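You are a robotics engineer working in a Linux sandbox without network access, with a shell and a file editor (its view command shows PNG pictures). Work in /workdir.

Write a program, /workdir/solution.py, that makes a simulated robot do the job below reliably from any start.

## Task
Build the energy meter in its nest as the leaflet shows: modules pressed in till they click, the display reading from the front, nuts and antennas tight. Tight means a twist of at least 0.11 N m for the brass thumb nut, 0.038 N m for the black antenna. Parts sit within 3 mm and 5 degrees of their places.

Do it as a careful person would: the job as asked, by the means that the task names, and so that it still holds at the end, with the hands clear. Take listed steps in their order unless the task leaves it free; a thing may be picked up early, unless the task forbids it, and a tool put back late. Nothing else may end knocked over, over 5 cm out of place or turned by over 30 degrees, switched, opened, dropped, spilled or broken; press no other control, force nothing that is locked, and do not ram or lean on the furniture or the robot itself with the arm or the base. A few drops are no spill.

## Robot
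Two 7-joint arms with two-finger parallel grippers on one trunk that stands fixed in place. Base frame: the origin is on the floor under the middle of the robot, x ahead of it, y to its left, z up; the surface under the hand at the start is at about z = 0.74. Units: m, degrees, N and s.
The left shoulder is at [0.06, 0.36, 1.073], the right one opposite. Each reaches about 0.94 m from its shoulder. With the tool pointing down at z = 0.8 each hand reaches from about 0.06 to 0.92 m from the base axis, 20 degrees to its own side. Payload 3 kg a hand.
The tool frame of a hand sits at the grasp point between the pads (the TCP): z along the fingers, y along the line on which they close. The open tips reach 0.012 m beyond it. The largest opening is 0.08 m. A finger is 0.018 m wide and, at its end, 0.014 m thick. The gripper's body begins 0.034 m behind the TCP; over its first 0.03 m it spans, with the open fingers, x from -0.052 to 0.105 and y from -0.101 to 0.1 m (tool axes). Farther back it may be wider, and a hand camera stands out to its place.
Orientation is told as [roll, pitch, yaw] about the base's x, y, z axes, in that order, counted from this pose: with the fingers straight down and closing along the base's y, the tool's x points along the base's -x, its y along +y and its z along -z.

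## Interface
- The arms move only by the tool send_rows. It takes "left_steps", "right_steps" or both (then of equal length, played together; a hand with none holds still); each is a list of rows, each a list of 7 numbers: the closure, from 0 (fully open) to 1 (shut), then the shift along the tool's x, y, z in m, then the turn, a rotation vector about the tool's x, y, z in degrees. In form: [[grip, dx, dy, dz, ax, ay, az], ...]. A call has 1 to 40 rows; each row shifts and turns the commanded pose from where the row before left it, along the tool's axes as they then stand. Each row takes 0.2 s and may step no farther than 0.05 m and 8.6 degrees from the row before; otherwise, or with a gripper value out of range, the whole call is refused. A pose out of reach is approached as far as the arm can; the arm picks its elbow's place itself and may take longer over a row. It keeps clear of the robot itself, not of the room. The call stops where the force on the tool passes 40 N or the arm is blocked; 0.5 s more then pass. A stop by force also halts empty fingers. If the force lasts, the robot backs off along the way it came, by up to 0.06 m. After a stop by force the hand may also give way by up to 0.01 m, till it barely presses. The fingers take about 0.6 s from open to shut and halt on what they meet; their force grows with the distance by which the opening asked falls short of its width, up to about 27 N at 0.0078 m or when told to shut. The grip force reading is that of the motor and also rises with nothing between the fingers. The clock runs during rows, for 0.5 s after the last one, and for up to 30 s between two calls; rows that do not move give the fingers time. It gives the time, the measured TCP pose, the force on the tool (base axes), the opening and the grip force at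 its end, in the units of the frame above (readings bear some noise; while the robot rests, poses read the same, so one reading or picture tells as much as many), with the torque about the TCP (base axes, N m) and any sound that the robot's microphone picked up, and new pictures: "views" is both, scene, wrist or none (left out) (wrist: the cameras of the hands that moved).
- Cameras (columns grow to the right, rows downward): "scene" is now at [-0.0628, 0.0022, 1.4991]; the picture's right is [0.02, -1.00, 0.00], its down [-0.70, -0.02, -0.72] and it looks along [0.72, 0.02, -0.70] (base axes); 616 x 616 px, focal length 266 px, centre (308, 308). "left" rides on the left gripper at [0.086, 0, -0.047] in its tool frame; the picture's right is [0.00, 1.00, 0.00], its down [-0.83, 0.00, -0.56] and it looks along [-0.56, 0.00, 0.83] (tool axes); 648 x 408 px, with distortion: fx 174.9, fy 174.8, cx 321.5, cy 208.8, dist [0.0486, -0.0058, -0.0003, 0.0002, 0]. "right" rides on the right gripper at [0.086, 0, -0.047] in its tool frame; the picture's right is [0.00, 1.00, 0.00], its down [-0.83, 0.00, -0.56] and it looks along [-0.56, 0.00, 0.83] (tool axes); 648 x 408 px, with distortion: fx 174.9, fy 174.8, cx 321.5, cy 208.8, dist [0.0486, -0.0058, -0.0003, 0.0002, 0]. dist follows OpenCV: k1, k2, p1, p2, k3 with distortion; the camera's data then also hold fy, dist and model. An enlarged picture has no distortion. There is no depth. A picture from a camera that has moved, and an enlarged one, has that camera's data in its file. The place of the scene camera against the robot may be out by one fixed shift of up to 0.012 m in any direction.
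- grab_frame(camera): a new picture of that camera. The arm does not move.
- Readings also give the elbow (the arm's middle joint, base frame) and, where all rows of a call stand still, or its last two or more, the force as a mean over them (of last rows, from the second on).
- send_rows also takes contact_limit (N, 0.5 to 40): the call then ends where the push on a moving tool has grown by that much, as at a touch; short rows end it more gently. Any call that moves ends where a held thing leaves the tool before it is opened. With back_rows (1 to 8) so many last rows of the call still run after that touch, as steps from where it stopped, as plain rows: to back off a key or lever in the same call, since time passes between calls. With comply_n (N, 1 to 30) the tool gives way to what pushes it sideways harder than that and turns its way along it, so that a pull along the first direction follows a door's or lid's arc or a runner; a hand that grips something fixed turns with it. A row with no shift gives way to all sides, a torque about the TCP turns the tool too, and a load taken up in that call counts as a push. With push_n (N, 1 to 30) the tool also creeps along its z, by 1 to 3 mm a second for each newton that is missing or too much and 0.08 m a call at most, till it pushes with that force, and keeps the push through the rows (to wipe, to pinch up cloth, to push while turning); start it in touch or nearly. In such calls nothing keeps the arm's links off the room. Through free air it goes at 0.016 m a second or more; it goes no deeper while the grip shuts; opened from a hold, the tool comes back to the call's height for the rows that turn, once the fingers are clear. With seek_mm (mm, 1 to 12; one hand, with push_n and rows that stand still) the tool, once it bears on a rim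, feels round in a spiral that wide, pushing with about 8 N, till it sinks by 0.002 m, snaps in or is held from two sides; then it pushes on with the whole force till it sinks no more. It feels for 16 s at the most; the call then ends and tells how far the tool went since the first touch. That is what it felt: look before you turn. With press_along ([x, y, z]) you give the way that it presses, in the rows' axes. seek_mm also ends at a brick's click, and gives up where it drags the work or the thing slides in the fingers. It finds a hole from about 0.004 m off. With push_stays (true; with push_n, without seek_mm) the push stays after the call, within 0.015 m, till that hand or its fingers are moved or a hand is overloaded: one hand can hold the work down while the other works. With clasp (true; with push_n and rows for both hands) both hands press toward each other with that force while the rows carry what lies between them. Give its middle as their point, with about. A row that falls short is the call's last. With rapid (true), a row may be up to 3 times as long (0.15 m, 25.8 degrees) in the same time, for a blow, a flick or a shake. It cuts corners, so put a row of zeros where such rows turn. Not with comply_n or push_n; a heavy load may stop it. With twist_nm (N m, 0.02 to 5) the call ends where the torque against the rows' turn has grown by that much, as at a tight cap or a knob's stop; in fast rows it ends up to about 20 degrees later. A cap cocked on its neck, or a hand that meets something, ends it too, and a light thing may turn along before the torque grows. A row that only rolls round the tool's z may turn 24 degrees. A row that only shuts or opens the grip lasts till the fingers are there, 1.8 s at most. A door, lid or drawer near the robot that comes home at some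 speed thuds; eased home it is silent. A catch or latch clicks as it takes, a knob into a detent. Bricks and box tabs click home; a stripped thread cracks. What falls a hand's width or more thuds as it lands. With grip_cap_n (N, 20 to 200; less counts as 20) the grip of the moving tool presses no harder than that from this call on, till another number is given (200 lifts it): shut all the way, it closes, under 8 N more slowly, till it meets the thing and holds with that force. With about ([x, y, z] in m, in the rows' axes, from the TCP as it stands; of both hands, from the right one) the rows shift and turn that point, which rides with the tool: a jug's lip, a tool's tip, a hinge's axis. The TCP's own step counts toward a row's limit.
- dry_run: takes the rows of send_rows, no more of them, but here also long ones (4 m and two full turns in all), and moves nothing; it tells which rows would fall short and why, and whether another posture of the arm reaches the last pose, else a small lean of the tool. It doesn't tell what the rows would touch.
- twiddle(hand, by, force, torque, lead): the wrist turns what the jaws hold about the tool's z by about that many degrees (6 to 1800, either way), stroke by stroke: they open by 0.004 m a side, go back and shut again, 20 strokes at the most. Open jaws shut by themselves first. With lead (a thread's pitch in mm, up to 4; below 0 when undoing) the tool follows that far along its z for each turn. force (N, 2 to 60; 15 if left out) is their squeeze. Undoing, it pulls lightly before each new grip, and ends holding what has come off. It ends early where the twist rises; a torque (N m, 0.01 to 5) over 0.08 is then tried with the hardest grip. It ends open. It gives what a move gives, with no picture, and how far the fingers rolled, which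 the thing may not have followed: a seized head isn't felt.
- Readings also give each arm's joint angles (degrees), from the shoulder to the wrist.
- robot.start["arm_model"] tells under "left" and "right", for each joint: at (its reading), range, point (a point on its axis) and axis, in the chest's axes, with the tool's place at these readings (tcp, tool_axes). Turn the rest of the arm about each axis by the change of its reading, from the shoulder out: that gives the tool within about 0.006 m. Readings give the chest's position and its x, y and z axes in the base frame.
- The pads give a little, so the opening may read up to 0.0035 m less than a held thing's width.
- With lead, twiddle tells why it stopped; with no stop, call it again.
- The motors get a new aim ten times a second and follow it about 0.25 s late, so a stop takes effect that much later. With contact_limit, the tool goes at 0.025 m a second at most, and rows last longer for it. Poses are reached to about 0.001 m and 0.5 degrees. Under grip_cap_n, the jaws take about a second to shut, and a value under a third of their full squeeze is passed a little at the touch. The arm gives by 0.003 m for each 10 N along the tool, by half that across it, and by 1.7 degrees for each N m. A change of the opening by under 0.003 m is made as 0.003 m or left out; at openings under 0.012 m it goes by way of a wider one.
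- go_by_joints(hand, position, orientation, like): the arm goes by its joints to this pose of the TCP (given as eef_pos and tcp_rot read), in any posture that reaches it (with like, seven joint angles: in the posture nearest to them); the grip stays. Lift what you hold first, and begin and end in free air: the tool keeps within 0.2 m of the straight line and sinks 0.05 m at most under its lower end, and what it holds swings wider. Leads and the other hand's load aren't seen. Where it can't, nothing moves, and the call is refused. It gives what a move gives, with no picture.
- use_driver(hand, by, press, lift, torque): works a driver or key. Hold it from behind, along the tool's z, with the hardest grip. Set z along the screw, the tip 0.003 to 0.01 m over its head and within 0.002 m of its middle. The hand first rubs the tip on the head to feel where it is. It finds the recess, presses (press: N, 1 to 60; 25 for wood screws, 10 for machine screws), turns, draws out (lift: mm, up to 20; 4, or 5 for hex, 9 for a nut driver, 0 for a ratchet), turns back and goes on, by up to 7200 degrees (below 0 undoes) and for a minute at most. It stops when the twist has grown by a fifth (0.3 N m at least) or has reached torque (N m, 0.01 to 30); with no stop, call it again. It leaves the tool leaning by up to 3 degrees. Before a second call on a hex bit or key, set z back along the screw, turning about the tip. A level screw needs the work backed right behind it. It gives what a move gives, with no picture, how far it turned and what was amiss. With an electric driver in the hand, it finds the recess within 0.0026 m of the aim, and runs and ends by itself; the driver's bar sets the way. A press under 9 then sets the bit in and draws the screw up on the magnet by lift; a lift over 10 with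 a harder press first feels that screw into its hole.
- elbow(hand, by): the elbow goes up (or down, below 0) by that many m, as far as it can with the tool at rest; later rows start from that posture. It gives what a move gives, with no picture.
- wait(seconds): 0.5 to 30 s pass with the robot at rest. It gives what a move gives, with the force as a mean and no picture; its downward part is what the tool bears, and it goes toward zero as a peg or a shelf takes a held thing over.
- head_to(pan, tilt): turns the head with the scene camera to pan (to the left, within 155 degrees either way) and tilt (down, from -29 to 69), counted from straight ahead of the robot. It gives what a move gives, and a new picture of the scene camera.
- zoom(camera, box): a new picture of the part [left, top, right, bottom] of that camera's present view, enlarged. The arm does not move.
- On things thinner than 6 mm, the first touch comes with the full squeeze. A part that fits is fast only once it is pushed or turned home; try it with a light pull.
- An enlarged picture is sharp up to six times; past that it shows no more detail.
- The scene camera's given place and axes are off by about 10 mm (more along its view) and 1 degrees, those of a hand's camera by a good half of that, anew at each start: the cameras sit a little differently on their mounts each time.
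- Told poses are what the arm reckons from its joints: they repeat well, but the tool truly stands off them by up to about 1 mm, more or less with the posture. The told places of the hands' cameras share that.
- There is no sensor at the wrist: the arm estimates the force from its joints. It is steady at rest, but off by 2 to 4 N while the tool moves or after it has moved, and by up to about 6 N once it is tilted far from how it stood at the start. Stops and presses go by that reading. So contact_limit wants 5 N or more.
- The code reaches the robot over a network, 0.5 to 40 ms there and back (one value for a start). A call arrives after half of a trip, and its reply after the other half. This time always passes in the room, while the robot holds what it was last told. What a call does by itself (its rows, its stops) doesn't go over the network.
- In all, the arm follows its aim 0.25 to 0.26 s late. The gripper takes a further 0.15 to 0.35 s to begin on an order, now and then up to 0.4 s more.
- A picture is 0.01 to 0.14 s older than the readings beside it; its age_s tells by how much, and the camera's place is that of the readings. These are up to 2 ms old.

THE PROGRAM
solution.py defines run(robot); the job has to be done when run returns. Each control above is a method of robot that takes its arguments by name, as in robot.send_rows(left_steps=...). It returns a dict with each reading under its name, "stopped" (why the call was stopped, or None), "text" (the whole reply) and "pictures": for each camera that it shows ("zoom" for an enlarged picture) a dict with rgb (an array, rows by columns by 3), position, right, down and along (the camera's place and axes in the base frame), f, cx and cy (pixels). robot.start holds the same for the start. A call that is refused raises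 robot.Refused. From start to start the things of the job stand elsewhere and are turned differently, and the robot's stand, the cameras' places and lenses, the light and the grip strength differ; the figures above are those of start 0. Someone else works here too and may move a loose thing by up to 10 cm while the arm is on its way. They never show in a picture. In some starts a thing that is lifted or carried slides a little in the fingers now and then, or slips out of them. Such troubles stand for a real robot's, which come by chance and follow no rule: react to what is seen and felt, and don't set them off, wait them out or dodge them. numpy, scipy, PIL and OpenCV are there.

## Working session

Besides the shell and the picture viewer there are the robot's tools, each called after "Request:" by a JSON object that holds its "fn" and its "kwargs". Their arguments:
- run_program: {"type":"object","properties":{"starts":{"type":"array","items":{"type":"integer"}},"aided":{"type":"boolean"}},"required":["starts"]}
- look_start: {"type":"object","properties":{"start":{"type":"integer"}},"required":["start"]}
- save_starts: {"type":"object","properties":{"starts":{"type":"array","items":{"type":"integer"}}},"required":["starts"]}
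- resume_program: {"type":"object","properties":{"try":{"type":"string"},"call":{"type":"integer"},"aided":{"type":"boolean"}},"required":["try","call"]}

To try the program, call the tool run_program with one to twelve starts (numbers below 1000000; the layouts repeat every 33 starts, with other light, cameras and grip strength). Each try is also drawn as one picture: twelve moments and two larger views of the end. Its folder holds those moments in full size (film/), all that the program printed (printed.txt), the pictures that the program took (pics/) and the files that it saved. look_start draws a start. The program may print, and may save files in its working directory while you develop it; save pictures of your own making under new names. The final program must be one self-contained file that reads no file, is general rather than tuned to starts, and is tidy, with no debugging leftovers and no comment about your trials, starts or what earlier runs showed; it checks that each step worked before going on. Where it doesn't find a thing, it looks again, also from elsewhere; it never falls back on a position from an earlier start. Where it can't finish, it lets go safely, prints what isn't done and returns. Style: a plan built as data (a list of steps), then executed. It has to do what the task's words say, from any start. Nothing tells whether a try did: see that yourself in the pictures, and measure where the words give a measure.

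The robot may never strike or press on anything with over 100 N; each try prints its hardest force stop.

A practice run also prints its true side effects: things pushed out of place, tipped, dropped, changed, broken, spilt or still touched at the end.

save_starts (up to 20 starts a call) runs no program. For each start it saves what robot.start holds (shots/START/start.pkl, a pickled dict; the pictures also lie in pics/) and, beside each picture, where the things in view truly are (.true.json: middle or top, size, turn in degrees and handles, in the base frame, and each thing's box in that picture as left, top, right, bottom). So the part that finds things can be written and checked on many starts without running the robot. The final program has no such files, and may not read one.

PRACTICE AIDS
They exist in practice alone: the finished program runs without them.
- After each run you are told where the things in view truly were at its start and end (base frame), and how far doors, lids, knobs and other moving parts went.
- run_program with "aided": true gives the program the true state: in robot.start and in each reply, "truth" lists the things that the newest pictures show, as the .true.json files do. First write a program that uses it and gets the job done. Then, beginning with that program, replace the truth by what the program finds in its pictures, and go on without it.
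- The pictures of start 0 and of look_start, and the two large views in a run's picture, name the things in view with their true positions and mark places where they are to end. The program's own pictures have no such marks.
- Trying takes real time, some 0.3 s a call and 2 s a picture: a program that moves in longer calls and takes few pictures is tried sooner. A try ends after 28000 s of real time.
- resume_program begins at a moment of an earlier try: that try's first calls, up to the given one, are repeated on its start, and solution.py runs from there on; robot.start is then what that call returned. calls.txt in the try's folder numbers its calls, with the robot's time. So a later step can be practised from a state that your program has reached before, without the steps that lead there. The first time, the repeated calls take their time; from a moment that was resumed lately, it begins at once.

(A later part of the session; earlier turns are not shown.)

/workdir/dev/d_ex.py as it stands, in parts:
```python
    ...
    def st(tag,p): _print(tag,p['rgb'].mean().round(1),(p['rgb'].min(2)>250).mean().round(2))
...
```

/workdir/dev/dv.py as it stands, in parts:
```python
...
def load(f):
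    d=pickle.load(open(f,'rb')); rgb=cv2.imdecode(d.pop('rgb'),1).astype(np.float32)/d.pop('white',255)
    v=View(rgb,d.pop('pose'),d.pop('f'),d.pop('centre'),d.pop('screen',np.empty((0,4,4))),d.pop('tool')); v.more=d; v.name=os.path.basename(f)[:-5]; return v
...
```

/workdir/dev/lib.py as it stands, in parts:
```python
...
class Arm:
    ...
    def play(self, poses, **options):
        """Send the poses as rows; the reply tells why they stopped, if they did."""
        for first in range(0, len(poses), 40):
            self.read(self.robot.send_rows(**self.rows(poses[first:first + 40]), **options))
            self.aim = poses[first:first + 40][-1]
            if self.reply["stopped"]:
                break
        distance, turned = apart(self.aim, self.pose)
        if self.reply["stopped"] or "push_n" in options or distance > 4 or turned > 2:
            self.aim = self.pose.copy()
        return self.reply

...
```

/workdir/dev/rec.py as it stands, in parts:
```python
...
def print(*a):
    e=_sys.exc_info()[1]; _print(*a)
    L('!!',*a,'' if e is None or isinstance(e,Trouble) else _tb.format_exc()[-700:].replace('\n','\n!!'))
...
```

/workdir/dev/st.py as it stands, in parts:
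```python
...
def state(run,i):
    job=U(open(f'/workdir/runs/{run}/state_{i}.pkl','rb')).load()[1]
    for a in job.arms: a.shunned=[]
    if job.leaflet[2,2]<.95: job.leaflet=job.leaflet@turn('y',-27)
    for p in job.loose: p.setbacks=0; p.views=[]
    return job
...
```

View /tmp/m.png

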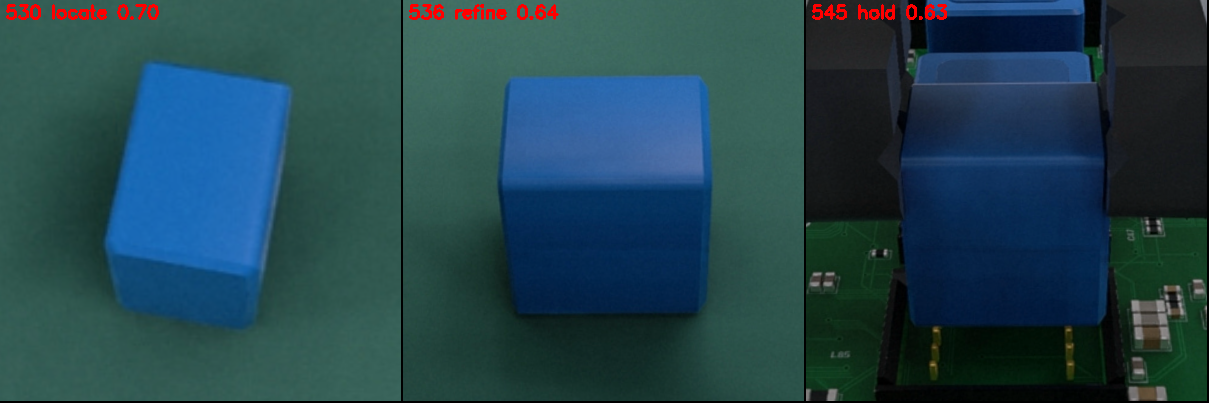

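```bash
cd /workdir/dev; ./lq 025_start25 630 770 "cost inf" | cut -c1-170; echo; awk '$1>=1021 && $1<=1160' ../runs/025_start25/log.txt | grep -v "fit locate\|mark\|elbow" | sed 's/ \+/ /g; s/send_rows//; s/stopped in row/r/' | cut -c1-150
```

```text
634 check_pl spacer 0.57 [624.2 220.2 775 ] y119.9 t0 
634 STEP 10 lay spacer
640 locate spacer 0.61 [912.1 -107.3 751.4] y0 t0 
640 rough
647 locate antenna 0.75 [435.5 539.1 776.8] y-0 t0 
647 plan 0s left [435.5 539.1 809.3] [-74.8 0 0 ] > [692.1 -107.3 881.3] [-0 0 0] w 11.8 last True cost 1.6
653 refine antenna 0.82 [435.7 538.8 777 ] y165.2 t0 
660 hold antenna 0.86 [435.3 539 801.6] y165.2 t0.2 
660 !! lay spacer: the antenna does not get behind the part 
666 hold antenna 0.91 [320.5 79.7 798.6] y164.9 t0.2 
667  cl6 [320 79.8 809.4] gap 10 
673 locate spacer 0.59 [355.6 -120.2 751.5] y0 t0 
673 plan 0s left [355.6 -120.2 762.3] [30 -0 0] > [665.9 89.6 785.7] [-90.1 0 0 ] w 12 last True cost 1.2
679 refine spacer 0.70 [355.8 -119.8 751.1] y0 t0 
688 hold spacer 0.82 [666.2 89.9 831 ] y-120.1 t0.1 
691 home [665.7 89.2 785.9] [-90.2 0.1 0 ]
693  cl10 [665.9 89.2 831.9] gap 10.6 
695  cl10 [666 89.4 785.9] gap 10.6 
700 check_pl spacer 0.46 [666.1 90.2 774.8] y-120.1 t0 
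700 STEP 11 lay spacer
706 locate spacer 0.64 [912.3 -107.6 751.4] y0 t0 
706 rough
711 locate antenna 0.73 [321.5 78.4 776.9] y-0 t0 
711 plan 0s right [321.5 78.4 809.3] [0.5 0 -0 ] > [692.3 -107.6 881.3] [-0 0 0] w 11.8 last True cost 1.1
717 refine antenna 0.78 [321.1 78.7 777 ] y165.5 t0 
724 hold antenna 0.91 [320.7 78.8 802.1] y165.4 t0.1 
724 STROKE right [904.7 -109.5 797.4] [-75 10 -40] [912.31 -107.61 739.29] [-64.15 -36.88 -0 ]
728  cl8 [904.2 -110.4 798 ] gap 10 
729  cl8 [839.1 -147.8 797.6] gap 10 
735 hold antenna 0.99 [320 78.1 797 ] y165.3 t0.2 
736  cl6 [321.5 78.2 809.1] gap 10 
738 !! lay spacer: no hand gets at the spacer where it was 
744 slid_hom spacer 0.08 [621.8 88.8 774.5] y-90.1 t0 
749 detect spacer 1s 0.68 0.38 0.37 0.34 0.33 0.32
753 locate spacer 0.37 [856.7 -130 751.2] y-0 t0 
757 TRI spacer 2 0.56 [857.6 -129.3 751.2] y-0 t0 
757 plan 0s right [854.8 -130.1 761.1] [-165 24 0] > [382.1 -101.3 761.1] [-30 24 -0] w 12 last False cost 2.8
763 refine spacer 0.76 [858 -128.8 752 ] y-0 t0 

1021 2843s SNAP 15 call 1021 rss 282 cpu 204
1021 2843s STEP 15 lay cover
1025 2850s locate_b cover 0.65 [494.1 116.5 762.2] y81.8 t7.2 moved [-0.01 0.01 0.02]
1025 2850s locate cover 0.65 [494.1 116.5 762.2] y81.8 t7.2 off [-5.46 -2.46 4.89]
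1025 2850s plan 0s right [493.5 116.4 767.1] [81.8 -1.5 7. ] > [440. 140. 762.3] [-120. 0. 0.] w 56 last False cost 2.5
1031 2857s refine cover 0.68 [494.4 116. 762. ] y81.9 t7.3 moved [ 0.3 -0.49 -0.18]
1041 2889s hold cover 0.89 [439.7 139.7 776.9] y-120.3 t0.3 moved [ 0.06 0.17 -0.27] [-0.17 -0.05 0.17]
1042 2894s .  {'contact_limit': 6} [439.3 140.9 762.4] F [1.0, 1.6, 1.7] gap 55.2 r 13 (right hand): touch
1049 2908s locate_b cover 0.71 [438.1 138.9 758.5] y-120.1 t0.5 moved [-0.02 0.02 0.04]
1049 2908s locate cover 0.71 [438.1 138.9 758.5] y-120.1 t0.5 off [-1.12 -1.43 0.05]
1049 2908s plan 0s right [428. 121.7 763.6] [59.9 0.2 0.4] > [645. 134.7 811.3] [89.9 -0. 0. ] w 56 last True cost 1.2
1055 2915s refine cover 0.70 [438.4 138. 758.3] y-120.0 t0.2 moved [ 0.34 -0.95 -0.2 ]
1064 2932s hold cover 0.92 [535.3 154.4 851.1] y-90.0 t0.2 moved [-0.12 -0. 0.23] [-0.04 -0.09 -0.17]
1069 2942s hold cover 0.93 [645.4 154.1 836.8] y-90.5 t0.1 moved [ 0.02 -0.01 0.02] [-0.06 -0.01 -0.01]
1069 2942s fit align NEST 0.58 [645.6 140.7 756.4] y-90.1 t0.0 moved [0.61 1.06 0.1 ] [ 0. 0. -0.02]
1071 2946s home [645.5 135.4 811.8] [89.7 0.1 0.1]
1073 2952s .  {'contact_limit': 10} [646.9 135.9 837.5] F [-0.2, 0.2, 2.4] gap 55.2 r 8 (right hand): touch
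1075 2957s hold cover 0.87 [646. 155.2 831.8] y-90.0 t0.0 moved [-0.03 -0.01 -0.06] [ 0.05 -0.08 0.02]
1080 2968s hold cover 0.93 [534.7 154.4 851.3] y-90.4 t0.1 moved [ 0.09 -0.01 0.03] [-0.01 0.11 -0.03]
1085 2977s hold cover 0.91 [644.7 154.6 836.5] y-90.5 t0.1 moved [-0.11 0.04 0.06] [-0.01 -0.06 0.03]
1085 2977s fit align NEST 0.73 [645.6 140.3 756.4] y-90.1 t0.0 moved [0.62 0.63 0.12] [-0. 0. -0.04]
1087 2981s home [645.6 135. 811.9] [89.7 0.1 0.1]
1089 2986s .  {'contact_limit': 10} [645.6 136.3 837.3] F [1.0, 2.7, 8.0] gap 55.2 
1091 2991s hold cover 0.93 [646.1 156.2 831.6] y-90.5 t0.3 moved [-0.01 0.01 0.01] [ 0.04 -0.04 0.01]
1097 3005s hold cover 0.94 [535.3 155.2 850.5] y-90.1 t0.2 moved [-0. 0. 0.01] [-0.02 -0.01 -0. ]
1102 3014s hold cover 0.91 [644.8 154.8 837.2] y-90.2 t0.2 moved [-0.06 -0.03 -0. ] [-0.01 -0.03 0.02]
1102 3014s fit align NEST 0.73 [645.4 140.4 756.4] y-90.1 t0.0 moved [0.4 0.68 0.06] [-0. 0. 0.03]
1104 3018s home [645.3 135.1 811.9] [89.8 0.2 0.1]
1106 3026s .  {'contact_limit': 10} [646. 137.5 837.4] F [-2.2, 0.6, 9.8] gap 55.2 
1108 3031s hold cover 0.93 [646.1 157.6 831.7] y-90.1 t0.3 moved [-0.02 0.01 0. ] [ 0.05 -0.07 -0. ]
1110 3038s !! lay cover: the cover does not go into its place 
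1116 3051s hold cover 0.88 [439.9 140.5 776.9] y-119.9 t0.1 moved [-0.01 -0.01 -0.05] [ 0.02 -0.12 0.01]
1117 3057s .  {'contact_limit': 6} [429.7 122.9 763.3] F [0.5, 0.5, 3.9] gap 55.2 
1123 3066s locate_b cover 0.63 [440.5 139.8 759.1] y-119.9 t0.2 moved [-0. -0.01 0.01]
1123 3066s locate cover 0.63 [440.5 139.8 759.1] y-119.9 t0.2 off [ 0.7 -0.57 1.24]
1123 3066s plan 0s right [430.6 122.5 764.1] [60.1 -0.1 -0.2] > [645. 134.7 811.3] [89.9 0. 0. ] w 56 last True cost 1.2
1129 3071s refine cover 0.69 [440.2 140.5 758.1] y-119.9 t0.2 moved [-0.36 0.69 -1.06]
1138 3088s hold cover 0.93 [535. 155.1 851. ] y-89.8 t0.1 moved [-0.03 -0.01 0.06] [ 0.08 -0.14 -0.17]
1143 3097s hold cover 0.92 [645.3 154.4 836.5] y-90.2 t0.0 moved [-0.01 -0.01 0.01] [-0.01 -0.02 0.02]
1143 3097s fit align NEST 0.73 [645.6 140. 756.4] y-90.1 t0.0 moved [0.56 0.38 0.1 ] [ 0. -0. 0.02]
1145 3101s home [645.5 135.3 811.5] [89.8 0.2 -0.1]
1147 3108s .  {'contact_limit': 10} [646.1 134.5 835.6] F [-0.6, 0.2, 2.0] gap 55.2 r 8 (right hand): touch
1149 3114s hold cover 0.87 [646.2 154.4 830.6] y-90.2 t0.2 moved [-0.01 0.02 -0.07] [ 0.06 -0.04 -0. ]
1154 3126s hold cover 0.92 [535. 155.8 850.9] y-90.1 t0.4 moved [ 0.04 -0.01 0.03] [-0.01 0.08 -0.02]
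1159 3136s hold cover 0.91 [644.9 155.5 837. ] y-90.2 t0.3 moved [-0.07 -0.01 0.01] [ 0.03 -0.03 0.02]
1159 3136s fit align NEST 0.62 [645.7 140.1 756.4] y-90.1 t0.0 moved [0.65 0.4 0.16] [0. 0. 0.03]
```

```bash
cd /workdir/dev; awk '$1>=1160 && $1<=1200' ../runs/025_start25/log.txt | grep -v "fit locate\|mark\|elbow" | sed 's/ \+/ /g; s/send_rows//; s/stopped in row/r/' | cut -c1-150 | head -24; for s in 20 21 22 23 24 26 28 29 30; do echo == $s; awk '/STEP 15/,/STEP 16/' ../runs/025_start$s/log.txt | grep "home\|limit': 10\|check_pl\|fit align" | sed 's/ \+/ /g; s/send_rows//; s/stopped in row/r/; s/{.contact_limit.: 10}//' | cut -c1-120; done; ./p ov.py 025_start25 3 420 1075 1091 1108 1149 hold wide raw
```

```text
1161 3140s home [645.6 135.3 811.5] [89.8 0.1 -0.1]
1163 3147s .  {'contact_limit': 10} [645.2 134.2 831.4] F [1.1, 1.4, -0.4] gap 55.2 
1165 3152s hold cover 0.92 [645.5 153.9 826.6] y-90.3 t0.2 moved [-0. -0.01 0.05] [-0.04 0. 0.01]
1166 3164s .  {'contact_limit': 10} [645.2 134.2 812.2] F [1.3, 2.1, 4.2] gap 55.2 
1171 3190s check_pl cover 0.58 [645.5 153.9 806.7] y-90.2 t0.2 moved [ 0.4 -0.8 0.45]
1171 3190s SNAP 16 call 1171 rss 282 cpu 218
1171 3190s STEP 16 screw thumb nut
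1175 3197s locate thumb nut 0.72 [560.1 -15.8 754. ] y0.0 t0.0 off [-0.96 -0.64 0.19]
1175 3197s plan 0s left [560.1 -15.8 764.8] [15. 0. 0.] > [666.2 219.6 823.8] [-90.1 0. 0. ] w 18.0 last True cost 1.3
1184 3211s refine thumb nut 0.74 [559. -14.4 753.9] y0.0 t0.0 moved [-1.01 1.4 0.13]
1194 3236s hold thumb nut 0.92 [667.3 219.7 825.2] y-105.5 t0.2 moved [-0.04 0.12 -0.03] [ 0.01 -0.09 0. ]
1195 3237s fit align NEST 0.69 [644.2 140.1 756. ] y-90.0 t0.0 moved [-0.83 0.46 -0.26] [-0. -0. 0.12]
1197 3241s home [665.1 219.9 822.2] [-90. 0.1 -0. ]
1198 3257s .  {'contact_limit': 5} [665.6 220.6 827.2] F [0.1, 1.7, 1.9] gap 16.0 r 10 (left hand): touch
1199 3375s .  {'push_n': 8, 'seek_mm': 2} [665.5 220.5 826.7] F [2.6, 0.2, 8.9] gap 16.0 the left tool went since the first touch: [-0.0003, -0.0001, 
== 20
 863 2600s fit align NEST 0.56 [644.8 39.2 756.6] y-90.0 t0.0 moved [-0.17 -1.02 -0.33] [ 0.01 -0. 0. ]
 865 2605s home [644.7 54.8 811.9] [90.1 0.5 -0.1]
 867 2611s .   [644.6 54.6 832.1] F [-0.6, -0.5, -1.7] gap 55.4 
 870 2626s .   [644.8 55.4 812.2] F [-1.1, -1.0, 0.7] gap 55.4 
 875 2659s check_pl cover 0.60 [644.7 54.3 806.7] y-89.9 t0.2 moved [-0.26 -0.96 -0.16]
== 21
 845 2246s fit align NEST 0.52 [695.5 41.1 756.9] y-90.2 t0.0 moved [0.1 0.45 0.13] [ 0. 0. -0.05]
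 847 2250s home [695.5 56.9 811.9] [90.1 0.1 -0.1]
 849 2257s .   [695.4 56.1 831.7] F [-0.4, -3.8, 2.0] gap 55.4 
 852 2279s .   [695.7 56.8 812.8] F [-0.6, -3.3, 5.5] gap 55.4 
 857 2307s check_pl cover 0.60 [696.1 55.8 808.1] y-90.2 t0.3 moved [0.66 0.17 1.33]
== 22
 882 2454s fit align NEST 0.48 [644.6 38.8 756.6] y-90.1 t0.0 moved [ 0.02 -0.42 -0.06] [ 0. 0. -0.06]
 884 2458s home [644.6 54.5 811.3] [90. 0.3 -0.4]
 886 2463s .   [644.7 54.3 831.4] F [0.0, -1.4, 2.4] gap 55.2 
 889 2477s .   [644.8 54. 811.6] F [-0.5, -0.2, 3.8] gap 55.2 
 894 2501s check_pl cover 0.59 [645.4 52.9 806.7] y-90.0 t0.1 moved [ 0.74 -1.37 -0.01]
== 23
1047 2783s fit align NEST 0.65 [694.6 -10.1 756.9] y-90.0 t0.0 moved [-0.34 -0.16 0.03] [-0. 0. -0.02]
1049 2785s home [694.6 4.8 812. ] [89.8 0.1 0.2]
1051 2789s .   [694.6 5. 832. ] F [-0.5, -1.2, 1.1] gap 55.4 
1054 2800s .   [694.9 4.8 811.8] F [-0.7, -1.1, 4.0] gap 55.4 
1059 2823s check_pl cover 0.62 [695. 4.8 806.8] y-89.8 t0.0 moved [ 0.04 -0.22 -0.02]
== 24
 979 2566s fit align NEST 0.48 [694.3 38.7 757. ] y-90.1 t0.0 moved [-0.32 -1.24 -0.06] [ 0. -0. -0.08]
 981 2570s home [694.5 53.7 811.6] [89.8 0.2 0. ]
 983 2575s .   [694.2 53.7 831.2] F [0.7, -0.3, 0.4] gap 55.5 
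 986 2590s .   [694.8 54.1 812. ] F [0.3, -0.7, 2.7] gap 55.5 
 991 2619s check_pl cover 0.62 [694.6 53.9 807.5] y-89.8 t0.2 moved [ 0.02 -1.05 0.38]
== 26
 832 2294s fit align NEST 0.45 [644.5 40.9 757.1] y-89.9 t0.0 moved [0.25 0.48 0.11] [-0. 0. -0.02]
 834 2299s home [644.4 56.7 812.1] [89.9 0.2 0. ]
 836 2304s .   [644.2 56.6 832.2] F [1.3, -1.2, 0.3] gap 55.4 
 839 2319s .   [644.7 56.4 811.9] F [0.6, -1.4, 0.9] gap 55.4 
 844 2350s check_pl cover 0.57 [644.6 55.3 807.1] y-89.8 t0.2 moved [ 0.41 -0.1 0.19]
== 28
 918 2564s fit align NEST 0.79 [645.2 90.2 757.2] y-90.1 t0.0 moved [0.49 0.43 0.31] [ 0. 0. -0.09]
 920 2568s home [645.2 104.2 812.3] [89.9 0.1 -0. ]
 922 2574s .   [645. 104.1 832.4] F [0.5, 2.4, 0.0] gap 55.4 
 925 2587s .   [645.4 104.5 812.2] F [0.1, 0.9, 2.9] gap 55.4 
 930 2617s check_pl cover 0.60 [645.2 105.2 807.1] y-89.9 t0.1 moved [0.4 0.4 0.25]
== 29
 843 2433s fit align NEST 0.76 [694.4 89.9 756.4] y-90.0 t0.0 moved [-0.03 -0.62 -0.09] [0.01 0. 0.05]
 845 2438s home [694.1 84.4 811.3] [90. -0.1 -0.1]
 847 2444s .   [694. 84.8 830.3] F [-0.3, -1.2, 0.2] gap 55.2 
 850 2459s .   [694.4 84.7 811.5] F [-0.5, -0.8, 2.4] gap 55.2 
 855 2494s check_pl cover 0.59 [694.7 105.2 807. ] y-89.7 t0.1 moved [ 0.21 -0.29 0.44]
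== 30
 782 2096s fit align NEST 0.81 [644.2 90.2 756.8] y-90.0 t0.0 moved [-0.16 0.22 -0.11] [-0. 0. 0.11]
 784 2100s home [644.2 144.3 811.3] [-89.9 -0.1 0. ]
 786 2104s .   [644.6 144. 831.5] F [0.4, -0.7, -0.3] gap 55.4 
 789 2116s .   [644. 144.1 811.2] F [0.3, -0.5, 2.2] gap 55.4 
 794 2139s check_pl cover 0.62 [644.5 104.9 806.6] y-89.8 t0.2 moved [ 0.2 -0.11 -0.3 ]
4
```

View /tmp/m.png

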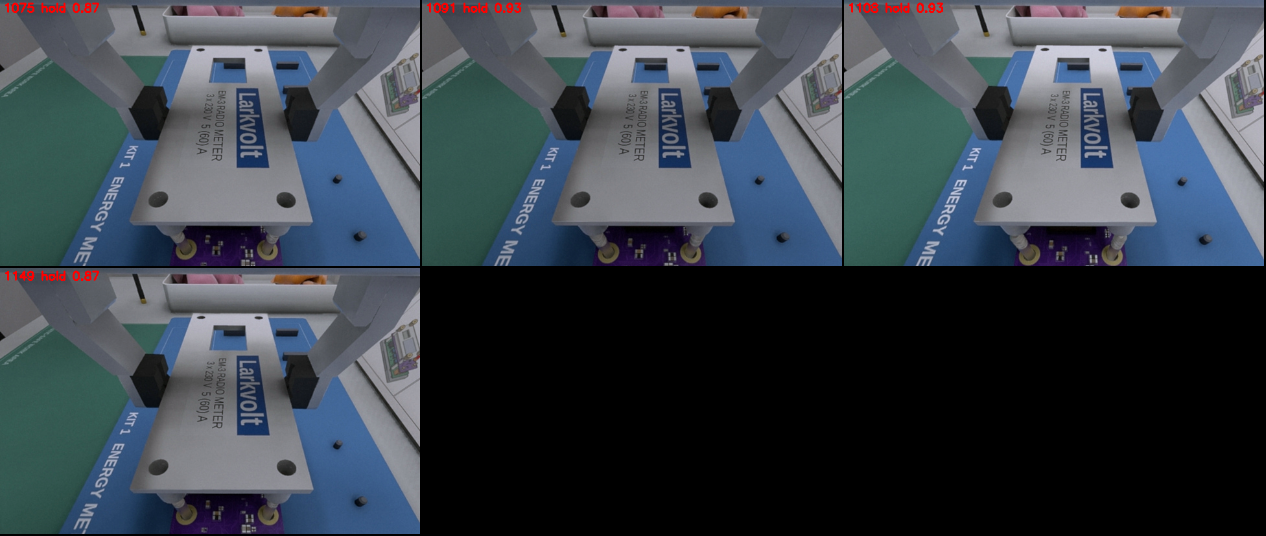

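```bash
cd /workdir/dev; cat > t_catch.py <<'E'
import glob,re,numpy as np
np.set_printoptions(precision=1,suppress=True,linewidth=200)
num=lambda s: np.array([float(x) for x in re.findall(r'-?\d+\.?\d*',s)])
tot={}
for f in sorted(glob.glob('/workdir/runs/02[2-5]_*/log.txt')):
    step=None; ev=[]
    def flush():
        if not ev or not step.startswith('lay'): return
        k=step.split()[1]; t=tot.setdefault(k,[0,0,[]]); t[0]+=1
        last=ev[-1]
        if len(last['p'])>1: t[2].append((last['p'][-1][0]-last['h'])[:2])
        if len(ev)>1 and any(e['p'] for e in ev[:-1]):
            t[1]+=1; print(f.split('/')[-2],step)
            for e in ev: print('    home',e['h'],' | '.join(f"d{p-e['h']} F{F}" for p,F in e['p'][:2]))
    for l in open(f):
        if 'STEP' in l or 'RESULT' in l: flush(); ev=[]; step=' '.join(l.split()[4:])
        elif '  home ' in l: ev.append({'h':num(l.split('home')[1])[:3],'p':[]})
        elif "'contact_limit': 10" in l and ev:
            a,b=l.split('}')[1].split(' F '); ev[-1]['p'].append((num(a)[:3],num(b)[:3]))
    flush()
for k,t in tot.items(): d=np.array(t[2]); print(k,t[:2],d.mean(0),d.std(0),np.abs(d).max(0))
E
./p t_catch.py
```

```text
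022_start8 lay spacer
    home [665.  119.8 785.9] d[-0.1  0.1 45.1] F[-0.2  0.2  0.9] | d[0.5 0.  0.4] F[-3.  -2.2  5.2]
    home [665.4 120.5 788.7] d[ 0.1 -0.2 45.8] F[-3.6  0.6  2.8] | d[ 0.1 -0.3  0.9] F[-4.   1.8  7. ]
023_start5 lay logic board
    home [645.3  54.2 796.8] d[ 0.8  1.3 26.2] F[ 1.9  5.4 -0.1]
    home [645.3  56.  797. ] d[ 0.  -0.8 22.2] F[-0.4  0.9 -1.7] | d[ 0.5 -0.6  0.3] F[-0.5  2.2  1.8]
024_start15 lay cover
    home [695.8   5.8 811.1] d[ 0.2 -0.8 23.9] F[-5.2 -2.2  7.9]
    home [696.    6.2 811. ] d[ 0.2 -0.9 24.2] F[-2.9 -1.7  1.2]
    home [696.3   6.  811.2] d[ 0.5 -0.4 24.4] F[-5.1 -3.5  6.4]
    home [695.4   4.9 811.7] d[-0.5 -0.1 20. ] F[-2.1 -0.7  0.7] | d[-0.3  0.2  0.4] F[-1.  -0.9  2.6]
024_start19 lay power board
    home [644.6  24.1 771. ] d[ 0.1  0.2 52.3] F[ 1.7 -1.5  1.7]
    home [644.7   5.2 770.4] d[-0.2  0.  47. ] F[-2.1  2.1 -1.5] | d[-0.1 -0.2  0.5] F[-2.9  0.1  2.3]
025_start25 lay cover
    home [645.5 135.4 811.8] d[ 1.4  0.5 25.7] F[-0.2  0.2  2.4]
    home [645.6 135.  811.9] d[ 0.   1.3 25.4] F[1.  2.7 8. ]
    home [645.3 135.1 811.9] d[ 0.7  2.4 25.5] F[-2.2  0.6  9.8]
    home [645.5 135.3 811.5] d[ 0.6 -0.8 24.1] F[-0.6  0.2  2. ]
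    home [645.6 135.3 811.5] d[-0.4 -1.1 19.9] F[ 1.1  1.4 -0.4] | d[-0.4 -1.1  0.7] F[1.3 2.1 4.2]
power [33, 1] [ 0.4 -0.3] [0.5 0.4] [1.5 0.9]
spacer [111, 1] [ 0.3 -0. ] [0.3 0.4] [1.  1.2]
logic [27, 1] [ 0.2 -0.2] [0.3 0.3] [0.6 0.8]
cover [26, 2] [ 0.2 -0.1] [0.3 0.4] [0.7 1.1]
```

```bash
cd /workdir/dev; cat > t_el.py <<'E'
import pickle,sys,glob,numpy as np
np.set_printoptions(precision=0,suppress=True,linewidth=200)
def calls(run):
    f=open(f'/workdir/runs/{run}/calls.pkl','rb')
    while True:
        try: yield pickle.load(f)
        except Exception: return
if len(sys.argv)>2:
    last=None
    for n,(name,kw,r) in enumerate(calls(sys.argv[1])):
        if int(sys.argv[2])<=n<=int(sys.argv[3]) and 'left_elbow' in r:
            j=np.array(r['left_joint angles'])
            if last is None or np.abs(j-last).max()>3: print(n,name,np.array(r['left_eef_pos'])*1000,j,np.array(r['left_elbow'])*1000,(r.get('stopped') or '')[:60])
            last=j
else:
  for d in sorted(glob.glob(f'/workdir/runs/{sys.argv[1]}*')):
    run=d.split('/')[-1]; C=[r for _,_,r in calls(run) if 'left_elbow' in r]
    try: b=pickle.dumps(0); import st; y=st.state(run,1).bench[1,3]
    except Exception: y=np.nan
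    E=np.array([r['left_elbow'] for r in C])*1000; J=np.array([r['left_joint angles'] for r in C]); K=np.array([r['right_joint angles'] for r in C])
    print(run,'wall %.0f'%(y+690),'elbow y max %.0f'%E[:,1].max(),'z min %.0f'%E[:,2].min(),'j3',J[:,2].min(),J[:,2].max(),K[:,2].min(),K[:,2].max())
E
./p t_el.py 025; ./p t_el.py 024; ./p t_el.py 025_start31 380 620 | tail -42
```

```text
025_start20 wall 730 elbow y max 454 z min 1139 j3 -37.5 59.2 -44.5 42.9
025_start21 wall 731 elbow y max 468 z min 1133 j3 -43.6 58.7 -35.3 49.6
025_start22 wall 729 elbow y max 424 z min 1112 j3 -30.5 51.5 -52.0 51.3
025_start23 wall 680 elbow y max 476 z min 1106 j3 -32.9 46.7 -45.8 56.1
025_start24 wall 730 elbow y max 446 z min 1087 j3 -44.2 60.0 -41.8 39.0
025_start25 wall 830 elbow y max 477 z min 1122 j3 -42.9 47.2 -43.5 59.8
025_start26 wall 730 elbow y max 498 z min 1138 j3 -47.6 58.2 -45.7 56.3
025_start27 wall 730 elbow y max 429 z min 1193 j3 -47.5 18.1 -50.8 53.4
025_start28 wall 780 elbow y max 496 z min 1115 j3 -47.0 60.2 -41.7 76.5
025_start29 wall 781 elbow y max 443 z min 1110 j3 -35.8 45.5 -46.8 34.5
025_start30 wall 780 elbow y max 438 z min 1176 j3 -41.4 55.4 -156.5 51.2
025_start31 wall nan elbow y max 592 z min 1234 j3 -114.6 33.0 -41.9 15.5
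024_start0 wall 680 elbow y max 508 z min 1175 j3 -49.4 56.6 -50.9 60.1
024_start10 wall 730 elbow y max 422 z min 1115 j3 -31.0 52.5 -44.0 39.9
024_start11 wall 679 elbow y max 487 z min 1142 j3 -48.7 54.3 -38.6 57.0
024_start12 wall 680 elbow y max 434 z min 1144 j3 -32.1 46.5 -41.9 50.9
024_start13 wall 630 elbow y max 463 z min 1130 j3 -40.3 33.3 -33.3 58.0
024_start14 wall 780 elbow y max 439 z min 1060 j3 -36.6 40.2 -42.7 39.9
024_start15 wall 681 elbow y max 472 z min 1123 j3 -31.9 43.4 -33.2 52.5
024_start16 wall nan elbow y max 327 z min 1366 j3 6.9 7.0 2.8 3.1
024_start17 wall 730 elbow y max 503 z min 1175 j3 -33.0 56.8 -34.6 38.4
024_start18 wall 780 elbow y max 460 z min 1128 j3 -39.5 51.8 -35.9 39.0
024_start19 wall 680 elbow y max 453 z min 1202 j3 -37.2 64.2 -47.1 56.4
024_start2 wall 680 elbow y max 472 z min 1158 j3 -41.7 52.9 -44.2 56.4
380 wait [695.  40. 907.] [ 20.  39.   8.  87.  -6.  55. -60.] [ 302.  259. 1268.] 
383 send_rows [644. -12. 906.] [37. 35. -6. 93.  4. 52. 30.] [ 264.  215. 1283.] 
387 send_rows [ 401.  456. 1001.] [ 10. -32. -27. 158. -18.  52.  -2.] [ -38.  415. 1379.] 
388 elbow [ 401.  455. 1001.] [  3. -31. -19. 159. -12.  52.  -6.] [ -33.  391. 1384.] 
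396 send_rows [ 521.  200. 1001.] [  5.  12.  11. 112.   6.  86.  15.] [ 202.  330. 1365.] 
403 send_rows [ 400.  455. 1000.] [-12. -29.  -4. 159.  -2.  50. -14.] [ -22.  348. 1389.] 
415 send_rows [ 672.   28. 1021.] [ 16.  30.  15.  85.  -8.  67. -57.] [ 271.  275. 1308.] 
419 send_rows [674. -72. 950.] [ 23.  46.  18.  70. -14.  66. -68.] [ 308.  227. 1238.] 
423 send_rows [696.  41. 907.] [ 16.  40.  14.  86. -11.  55. -58.] [ 308.  270. 1265.] 
427 send_rows [644. -11. 907.] [33. 35. -0. 93.  1. 52. 32.] [ 270.  226. 1284.] 
431 send_rows [ 400.  454. 1000.] [  5. -32. -22. 159. -14.  52.  -4.] [ -37.  399. 1382.] 
432 elbow [ 401.  454. 1001.] [ -6. -30. -10. 159.  -6.  51. -10.] [ -27.  365. 1388.] 
439 send_rows [392. 445. 993.] [ 46. -58. -60. 157. -52.  71.  26.] [ -58.  588. 1275.] stopped in row 1 (left hand): the arm was blocked; the comma
447 send_rows [ 521.  200. 1000.] [ 129.  -35. -104.  112.  -18.   88.   37.] [ 247.  462. 1321.] 
454 send_rows [ 400.  455. 1001.] [ 46. -57. -60. 155. -50.  71.  23.] [ -56.  584. 1280.] 
466 send_rows [ 673.   29. 1021.] [ 161.  -53. -109.   82.  -50.   80.  -36.] [ 339.  373. 1242.] 
467 elbow [ 673.   29. 1021.] [ 163.  -48. -115.   83.  -44.   77.  -39.] [ 330.  362. 1257.] 
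475 send_rows [ 673.   28. 1049.] [ 164.  -47. -113.   80.  -43.   80.  -40.] [ 326.  359. 1263.] 
476 go_by_joints [ 520.  200. 1050.] [ 21.  -9.  -2. 132.  -0.  57.  20.] [  92.  350. 1398.] 
478 send_rows [673. -72. 950.] [ 26.  45.  13.  71. -10.  66. -71.] [ 302.  220. 1241.] 
482 send_rows [696.  42. 909.] [ 20.  39.   9.  87.  -6.  55. -60.] [ 302.  261. 1268.] 
486 send_rows [644. -10. 908.] [37. 35. -5. 93.  4. 52. 30.] [ 264.  217. 1284.] 
490 send_rows [399. 455. 999.] [ 10. -32. -26. 159. -18.  52.  -2.] [ -40.  414. 1379.] 
491 elbow [ 399.  455. 1000.] [  2. -31. -18. 159. -12.  51.  -6.] [ -34.  388. 1384.] 
499 send_rows [ 519.  200. 1000.] [-10.  12.  28. 113.   3.  85.  17.] [ 204.  347. 1366.] 
506 send_rows [ 399.  455. 1000.] [-24. -30.   9. 159.   6.  50. -20.] [ -14.  313. 1388.] 
518 send_rows [ 672.   28. 1020.] [  7.  32.  27.  85. -15.  67. -53.] [ 281.  294. 1304.] 
519 elbow [ 672.   28. 1020.] [ 17.  30.  15.  85.  -8.  66. -57.] [ 270.  275. 1308.] 
523 send_rows [673. -72. 949.] [ 23.  45.  18.  71. -14.  66. -68.] [ 307.  226. 1239.] 
527 send_rows [696.  41. 907.] [ 16.  40.  13.  86. -10.  55. -58.] [ 307.  269. 1266.] 
531 send_rows [644. -11. 908.] [33. 35. -1. 92.  1. 52. 32.] [ 270.  224. 1284.] 
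535 send_rows [ 400.  455. 1000.] [  6. -32. -23. 159. -15.  52.  -4.] [ -37.  402. 1382.] 
536 elbow [ 400.  455. 1000.] [ -6. -30. -10. 159.  -7.  50. -10.] [ -28.  367. 1388.] 
```

```bash
cd /workdir/dev; cat > /tmp/a.py <<'E'
import sys; sys.argv=['x','none']
from t_el import *
C=list(calls('025_start31'))
for n in (389,390,395,396,433,434,435,436,437,438,439,440,441,442,443,444,445,446,447):
    name,kw,r=C[n]; print(n,name,{k:(len(v) if isinstance(v,list) else v) for k,v in kw.items()},r.get('clock'),r.get('left_joint angles'),r.get('left_elbow'))
print(C[439][2]['text'][:900]); print(np.array(C[439][1]['left_steps'])*[1,1000,1000,1000,1,1,1])
print(C[0][2]['arm_model']['left'])
E
./p /tmp/a.py
```

```text
389 dry_run {'right_steps': 16} None None None
390 send_rows {'right_steps': 16} 496.5 [2.6, -30.8, -18.9, 158.6, -12.5, 51.5, -6.2] [-0.033, 0.3909, 1.3841]
395 send_rows {'right_steps': 1} 500.5 [2.6, -30.8, -18.9, 158.6, -12.5, 51.5, -6.2] [-0.033, 0.3909, 1.3841]
396 send_rows {'left_steps': 9} 503.3 [5.4, 11.9, 11.2, 111.8, 5.9, 85.7, 15.0] [0.202, 0.3299, 1.3649]
433 dry_run {'right_steps': 16} None None None
434 send_rows {'right_steps': 16} 553.0 [-5.9, -29.8, -10.0, 159.0, -6.5, 50.6, -10.5] [-0.028, 0.365, 1.3883]
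435 wait {'seconds': 0.5} 554.1 [-5.9, -29.8, -10.0, 159.0, -6.5, 50.6, -10.4] [-0.028, 0.365, 1.3883]
436 zoom {'camera': 'right', 'box': 4} None None None
437 wait {'seconds': 0.5} 555.2 [-5.9, -29.8, -10.0, 159.0, -6.5, 50.6, -10.4] [-0.028, 0.365, 1.3883]
438 send_rows {'right_steps': 1} 555.9 [-5.9, -29.8, -10.0, 159.0, -6.5, 50.6, -10.4] [-0.028, 0.365, 1.3883]
439 send_rows {'left_steps': 9} 562.4 [46.4, -58.1, -60.3, 157.1, -51.5, 71.4, 26.1] [-0.0581, 0.5881, 1.2749]
440 wait {'seconds': 0.5} 563.0 [47.1, -59.0, -60.7, 157.1, -52.1, 71.9, 26.7] [-0.057, 0.592, 1.271]
441 send_rows {'right_steps': 1} 563.7 [47.1, -59.0, -60.7, 157.1, -52.1, 71.9, 26.7] [-0.057, 0.592, 1.271]
442 send_rows {'left_steps': 9} 564.7 [49.3, -57.2, -60.8, 156.1, -50.6, 71.8, 27.8] [-0.0439, 0.5919, 1.278]
443 wait {'seconds': 0.5} 565.7 [49.3, -57.2, -60.8, 156.1, -50.6, 71.8, 27.8] [-0.0439, 0.5919, 1.278]
444 send_rows {'left_steps': 1} 566.4 [49.2, -57.4, -60.0, 155.8, -50.0, 72.5, 27.6] [-0.0449, 0.5909, 1.2779]
445 wait {'seconds': 0.5} 567.4 [49.2, -57.4, -60.0, 155.8, -50.0, 72.4, 27.6] [-0.0449, 0.5909, 1.2779]
446 send_rows {'right_steps': 1} 568.2 [49.2, -57.4, -60.0, 155.8, -50.0, 72.5, 27.6] [-0.0449, 0.5909, 1.2779]
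447 send_rows {'left_steps': 8} 570.3 [129.3, -34.9, -103.9, 111.6, -18.5, 88.0, 36.7] [0.247, 0.4619, 1.3212]
clock: 562.4
left_eef_pos: [0.3919, 0.4449, 0.9933]
left_tcp_rot: [0.4, 0.0, 0.5]
left_contact_force: [-0.5, 1.6, -1.0]
left_ft_torque: [-0.3, 0.07, 0.17]
left_finger_gap: 0.0244
left_grasp_force: 0.0
left_joint angles: [46.4, -58.1, -60.3, 157.1, -51.5, 71.4, 26.1]
left_elbow: [-0.0581, 0.5881, 1.2749]
right_eef_pos: [0.6933, 0.0558, 0.9527]
right_tcp_rot: [-0.2, -0.1, 90.2]
right_contact_force: [0.8, 1.4, 0.2]
right_ft_torque: [-0.21, 0.18, -0.15]
right_finger_gap: 0.0241
right_grasp_force: 0.0
right_joint angles: [43.5, 46.9, -15.7, 67.1, 12.3, 67.5, -62.3]
right_elbow: [0.282, -0.18, 1.2309]
left joints allow a turn about the tool's z of: [250.0, -180.0]
the left forearm leant on something, up to 163 N
chest position: [-0.0002, -0.001, 1.0729]
chest axes: [[1.0, 0.0, 0.0001], [0.0, 1.0, 0.0011], [-0.0001, -0.0011, 1.0]]
head pan, tilt: [7.7, 40.3]
hardest press of base, trunk or arm 
[[  1.  -4.  -9.   0.  -0.   1.   0.]
 [  1. -13. -27.  -0.  -0.   3.   0.]
 [  1. -17. -36.  -1.   0.   4.   0.]
 [  1. -17. -36.  -3.   0.   4.   0.]
 [  1. -17. -36.  -4.   0.   4.   0.]
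 [  1. -16. -36.  -5.   0.   4.   0.]
 [  1. -16. -36.  -6.   0.   4.   0.]
 [  1. -12. -27.  -6.   0.   3.   0.]
 [  1.  -4.  -9.  -2.   0.   1.   0.]]
{'at': [18.12, 2.2, 4.05, 122.67, -0.16, 55.05, 22.29], 'range': [[-164.0, 164.0], [-99.0, 99.0], [-164.0, 164.0], [6.0, 174.0], [-164.0, 164.0], [-33.0, 179.0], [-209.0, 119.0]], 'point': [[0.06, 0.36, 0.0], [0.06, 0.36, 0.0], [0.0715, 0.3562, 0.3158], [0.1479, 0.3251, 0.3126], [0.4832, 0.1881, 0.1608], [0.4832, 0.1881, 0.1608], [0.5648, 0.1547, 0.0539]], 'axis': [[0.0, 0.0, -1.0], [0.311, 0.9504, 0.0], [-0.0365, 0.0119, -0.9993], [0.3772, 0.9261, -0.0027], [-0.7593, 0.311, 0.5716], [0.3787, 0.9255, -0.0004], [-0.0012, 0.0009, 1.0]], 'slides': [False, False, False, False, False, False, False], 'tcp': [0.5649, 0.1546, -0.0461], 'tool_axes': [[-1.0, -0.0007, -0.0012], [-0.0007, 1.0, -0.0009], [0.0012, -0.0009, -1.0]]}
```

```bash
cd /workdir/dev; cat > t_sw.py <<'E'
import sys; pre=sys.argv[1:]; sys.argv=['x','none']
from t_el import *
def swivel(r,h):
    s=np.array([.06,.36 if h=='left' else -.36,1.073]); from scipy.spatial.transform import Rotation as R
    z=R.from_euler('xyz',r[h+'_tcp_rot'],degrees=True).as_matrix()@[0,0,-1]
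    w=np.array(r[h+'_eef_pos'])-.207*z-s; w/=np.linalg.norm(w); e=np.array(r[h+'_elbow'])-s
    a=np.cross([0,0,1],w); a/=np.linalg.norm(a); u=np.cross(w,a)
    return np.degrees(np.arctan2(e@a,e@u))
for p in pre:
  for d in sorted(glob.glob(f'/workdir/runs/{p}*')):
    run=d.split('/')[-1]
    try: C=list(calls(run))
    except Exception: continue
    last=None; dry=''
    for n,(name,kw,r) in enumerate(C):
        if name=='dry_run': dry=r['text']
        if 'left_elbow' not in r: continue
        for h in ('left','right'):
            if last and name=='send_rows':
                a,b=swivel(last,h),swivel(r,h)
                if abs(a-b)>32 or abs(b)>45 and abs(a)<=45: print(run,n,h,'%.0f>%.0f'%(a,b),len(kw.get(h+'_steps',[])),'rows %.1fs'%(r['clock']-last['clock']),np.array(last[h+'_eef_pos'])*1000,np.array(last[h+'_tcp_rot']),np.array(r[h+'_eef_pos'])*1000,np.array(r[h+'_tcp_rot']),np.array(last[h+'_joint angles']),np.array(r[h+'_joint angles']),'E',np.array(r[h+'_elbow'])*1000)
        last=r
E
./p t_sw.py 025 024 | sed 's/ \+/ /g; s/\. / /g; s/\.\]/]/g; s/\[ /[/g' | cut -c1-230 > /tmp/sw.txt; wc -l /tmp/sw.txt; head -50 /tmp/sw.txt
```

```text
188 /tmp/sw.txt
025_start20 442 left 7>53 33 rows 8.7s [413 -62 834] [0 0 30] [393 -80 796] [-0 -35 -176] [35 24 14 127 -11 31 88] [-8 63 59 106 -29 64 -113] E [368 330 1177]
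025_start20 490 left -15>18 30 rows 6.6s [537 -141 835] [0 -0 -0] [484 -151 817] [-0 0 140] [63 44 -19 92 18 47 36] [30 42 23 100 -23 42 -156] E [278 198 1255]
025_start20 586 left -13>26 35 rows 7.7s [530 -141 834] [0 0 50] [507 -161 817] [0 -0 150] [61 43 -16 94 16 46 87] [23 48 31 92 -31 48 -143] E [304 209 1229]
025_start20 603 left 5>44 36 rows 8.7s [802 35 873] [0 -30 30] [757 47 841] [-0 -0 150] [29 55 -2 68 -33 45 79] [-1 65 44 64 -44 66 -168] E [373 311 1151]
025_start20 1102 left 27>-9 28 rows 6.2s [626 -39 888] [-0 -0 162] [398 454 1000] [-0 0 0] [6 44 36 91 -30 55 -147] [-33 -31 18 159 12 51 -25] E [-7 287 1384]
025_start21 66 left -2>38 30 rows 7.0s [758 11 870] [-0 -15 0] [789 16 854] [-0 12 150] [30 49 -4 79 -6 39 32] [4 63 35 64 -38 51 -170] E [369 292 1156]
025_start21 293 right 10>-33 26 rows 5.8s [401 -455 1000] [-0 -0 0] [369 -130 798] [-1 53 89] [-34 -31 19 159 12 51 -25] [1 43 50 126 -55 91 2] E [314 -293 1267]
025_start21 346 left -16>23 15 rows 4.3s [694 38 810] [1 0 -90] [399 455 998] [0 -0 0] [42 49 -18 87 18 46 -72] [22 -37 -39 158 -27 55 5] E [-48 459 1365]
025_start21 456 right 20>-17 18 rows 4.8s [803 92 855] [0 -30 20] [399 -456 998] [0 -0 0] [41 67 -16 56 12 29 10] [14 -34 -31 159 -21 53 0] E [-42 -430 1375]
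025_start21 618 right 22>-11 30 rows 6.5s [826 -255 795] [0 0 -90] [717 -9 842] [0 0 90] [20 65 -20 60 21 58 89] [20 52 12 75 -12 55 -56] E [336 -244 1205]
025_start21 901 left 2>38 31 rows 7.3s [611 -166 826] [0 0 0] [611 -166 805] [0 0 135] [42 56 2 68 -2 56 45] [22 66 36 65 -38 61 -166] E [335 199 1143]
025_start21 949 left 25>57 17 rows 3.9s [602 -218 789] [0 55 -180] [436 -75 777] [-0 -35 -150] [39 61 18 76 -99 49 -59] [-15 67 59 110 -30 49 -95] E [375 370 1158]
025_start21 967 left -5>38 28 rows 12.9s [471 -41 835] [0 0 50] [449 -67 798] [-0 -35 -117] [53 26 -9 122 7 33 89] [-11 50 51 125 -4 18 -86] E [342 351 1238]
025_start21 977 left 6>-30 17 rows 4.0s [448 -67 783] [0 -35 -117] [421 -84 778] [-0 35 -150] [22 36 21 121 53 28 -126] [102 47 -44 121 -10 27 -74] E [61 82 1245]
025_start21 1038 left 6>39 12 rows 3.0s [463 -107 782] [-0 35 -127] [433 -74 778] [0 -35 -120] [54 44 3 98 -42 60 -41] [-9 52 49 125 -6 17 -87] E [348 343 1225]
025_start21 1070 left -8>24 14 rows 4.6s [593 -32 1010] [-0 -0 -0] [398 455 1000] [-0 -0 0] [52 24 -19 97 9 61 31] [24 -38 -41 158 -29 56 7] E [-51 468 1360]
025_start22 225 left 5>46 37 rows 8.1s [699 77 853] [0 -0 70] [690 46 850] [0 -15 170] [18 42 7 90 -6 48 97] [-4 65 50 67 -40 81 -147] E [372 321 1160]
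025_start22 230 left 19>-18 31 rows 9.6s [690 45 850] [0 -15 170] [686 40 825] [-0 -15 8] [11 54 22 69 -14 74 -158] [49 44 -23 100 12 27 32] E [263 173 1248]
025_start22 310 right 0>-32 40 rows 8.6s [778 -121 790] [0 0 17] [320 160 778] [-0 0 -120] [18 59 0 68 -0 53 2] [22 44 40 116 -47 38 -146] E [287 -211 1255]
025_start22 616 right 14>-24 18 rows 4.4s [625 122 847] [0 0 70] [398 -455 999] [0 -0 0] [51 51 -15 76 15 55 -37] [24 -38 -40 158 -28 56 6] E [-50 -466 1362]
025_start22 628 left 10>42 34 rows 7.4s [518 -101 814] [-0 15 70] [504 -118 816] [-0 0 -170] [27 38 17 108 7 30 104] [4 54 50 100 -51 52 -94] E [341 277 1218]
025_start22 662 left 15>53 38 rows 8.3s [780 78 855] [0 -15 50] [774 71 833] [0 0 150] [15 55 13 68 -30 57 90] [-6 71 52 61 -52 69 -169] E [380 327 1127]
025_start22 669 left 21>-12 31 rows 7.5s [774 72 832] [0 0 150] [777 70 814] [-0 -0 -0] [9 60 21 63 -21 60 -180] [29 62 -12 61 12 58 17] E [345 221 1152]
025_start22 912 right 0>-36 27 rows 6.0s [551 -110 789] [-0 55 150] [443 -27 778] [0 -35 120] [48 32 -11 126 -92 44 -27] [-23 47 51 134 -2 19 -99] E [331 -406 1250]
025_start22 965 right -3>46 20 rows 5.2s [444 31 784] [-0 -35 117] [429 100 780] [-0 35 180] [24 32 17 125 58 30 -132] [111 57 -47 124 42 5 -139] E [11 -63 1199]
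025_start22 1074 right -3>-38 17 rows 4.0s [429 104 782] [-0 35 151] [443 94 779] [0 -35 120] [62 37 -4 113 -54 42 -48] [-6 53 48 120 -4 19 -87] E [350 -326 1220]
025_start22 1110 right 4>-29 15 rows 3.7s [438 98 1003] [-0 -0 0] [400 -454 999] [0 0 0] [66 12 -16 114 4 55 48] [30 -41 -46 157 -33 58 10] E [-52 -493 1350]
025_start22 1195 right 2>-34 17 rows 4.0s [431 109 782] [-0 35 149] [443 95 778] [0 -35 120] [68 38 -11 112 -47 41 -51] [-2 50 46 120 4 19 -93] E [343 -312 1230]
025_start23 90 right 14>-19 15 rows 3.8s [757 -38 872] [-0 -15 0] [399 -456 999] [0 -0 0] [39 48 -17 83 8 38 23] [17 -35 -34 158 -23 54 2] E [-45 -440 1372]
025_start23 223 left -0>36 40 rows 8.9s [421 -116 831] [0 15 70] [429 -129 804] [1 0 135] [47 28 5 121 25 25 99] [10 47 45 110 -47 43 -143] E [317 258 1246]
025_start23 262 right -9>37 25 rows 5.5s [845 -41 819] [0 35 -153] [864 -30 869] [0 -30 30] [16 64 8 69 -6 12 -184] [36 67 -24 56 40 33 -27] E [340 -201 1125]
025_start23 301 right 8>-32 15 rows 3.6s [484 -3 783] [-0 53 131] [496 -20 779] [0 -37 120] [70 41 -18 113 -50 56 -36] [-17 47 46 124 9 26 -108] E [336 -383 1246]
025_start23 499 right -12>28 17 rows 4.4s [872 -251 870] [-0 -30 50] [873 -269 868] [0 -30 -30] [-8 56 19 72 12 34 -59] [30 59 -30 74 8 30 42] E [347 -243 1176]
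025_start23 504 right 10>-36 20 rows 6.9s [873 -270 868] [0 -30 -30] [855 -274 843] [0 -30 64] [19 55 -16 74 -14 30 53] [-23 64 38 70 -9 41 -66] E [368 -436 1151]
025_start23 566 right 3>37 22 rows 7.0s [696 -30 848] [0 -0 110] [675 -9 856] [-0 -30 -20] [30 45 -3 85 3 50 -85] [74 51 -46 103 18 23 49] E [193 -104 1225]
025_start23 606 right 9>-24 14 rows 3.4s [425 -60 784] [0 53 120] [435 -78 780] [-0 -37 120] [75 35 -21 124 -42 58 -30] [-22 37 48 139 26 23 -124] E [301 -393 1291]
025_start24 66 left -5>36 30 rows 7.7s [757 12 872] [0 -15 0] [790 15 855] [0 12 150] [33 49 -7 79 -3 40 31] [5 62 33 64 -36 50 -170] E [367 289 1158]
025_start24 116 right 10>-25 18 rows 5.5s [524 209 910] [0 0 0] [400 -455 1000] [0 0 0] [60 44 -13 79 10 59 45] [25 -38 -42 158 -29 56 7] E [-50 -471 1360]
025_start24 333 right 2>38 29 rows 6.7s [808 -250 845] [0 0 100] [820 -310 817] [0 -15 -80] [10 54 -2 70 1 57 -92] [31 65 -39 68 24 56 79] E [355 -241 1149]
025_start24 346 right 12>-21 29 rows 6.4s [821 -307 816] [0 -15 -85] [810 -250 844] [0 0 98] [16 59 -14 66 -4 56 96] [-6 56 22 68 -22 59 -80] E [367 -362 1184]
025_start24 351 right -15>21 29 rows 6.6s [810 -250 843] [0 0 98] [820 -307 816] [0 -15 -79] [-2 55 16 69 -16 58 -83] [22 60 -23 69 6 53 85] E [360 -273 1168]
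025_start24 496 right -3>30 27 rows 6.2s [372 161 836] [0 0 180] [879 -280 829] [-30 30 90] [55 30 4 115 -4 36 -118] [33 66 -36 72 -9 25 -68] E [352 -230 1139]
025_start24 520 right -3>37 29 rows 6.4s [844 -282 815] [-0 15 130] [849 -289 843] [0 -30 -47] [8 59 -0 67 -17 47 -112] [37 62 -40 77 12 34 58] E [339 -217 1163]
025_start24 528 right 15>-19 28 rows 6.4s [848 -289 843] [0 -30 -47] [846 -280 816] [-0 15 123] [24 56 -22 77 -15 35 72] [-1 62 15 62 -33 54 -98] E [377 -344 1152]
025_start24 532 right -19>16 27 rows 6.0s [846 -280 816] [-0 15 123] [851 -288 842] [-0 -30 -57] [-1 62 15 62 -33 54 -98] [24 59 -22 70 -14 44 80] E [356 -262 1171]
025_start24 637 left -2>32 39 rows 8.3s [716 122 847] [0 -0 70] [711 -20 997] [-0 15 160] [23 42 -3 91 2 48 89] [-3 42 45 85 -40 53 -148] E [318 316 1269]
025_start24 646 left 8>-54 35 rows 7.6s [744 -14 835] [0 15 150] [794 -67 825] [0 -30 10] [22 52 8 80 -9 34 -176] [56 77 -44 54 27 39 40] E [289 127 1087]
025_start24 651 left -19>20 18 rows 5.8s [794 -67 824] [-0 -30 10] [400 456 1001] [0 0 -0] [44 70 -22 55 -4 36 53] [18 -35 -35 158 -24 54 3] E [-45 445 1370]
025_start24 708 left -17>20 14 rows 3.4s [714 118 813] [-0 0 45] [400 456 1001] [0 0 -0] [37 47 -20 90 20 46 54] [19 -35 -36 158 -24 54 3] E [-45 446 1370]
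025_start24 756 right -19>21 40 rows 8.7s [490 162 788] [0 -0 -165] [674 121 843] [0 0 -60] [31 48 22 95 -24 42 -130] [50 62 -21 58 20 63 90] E [286 -139 1154]
```

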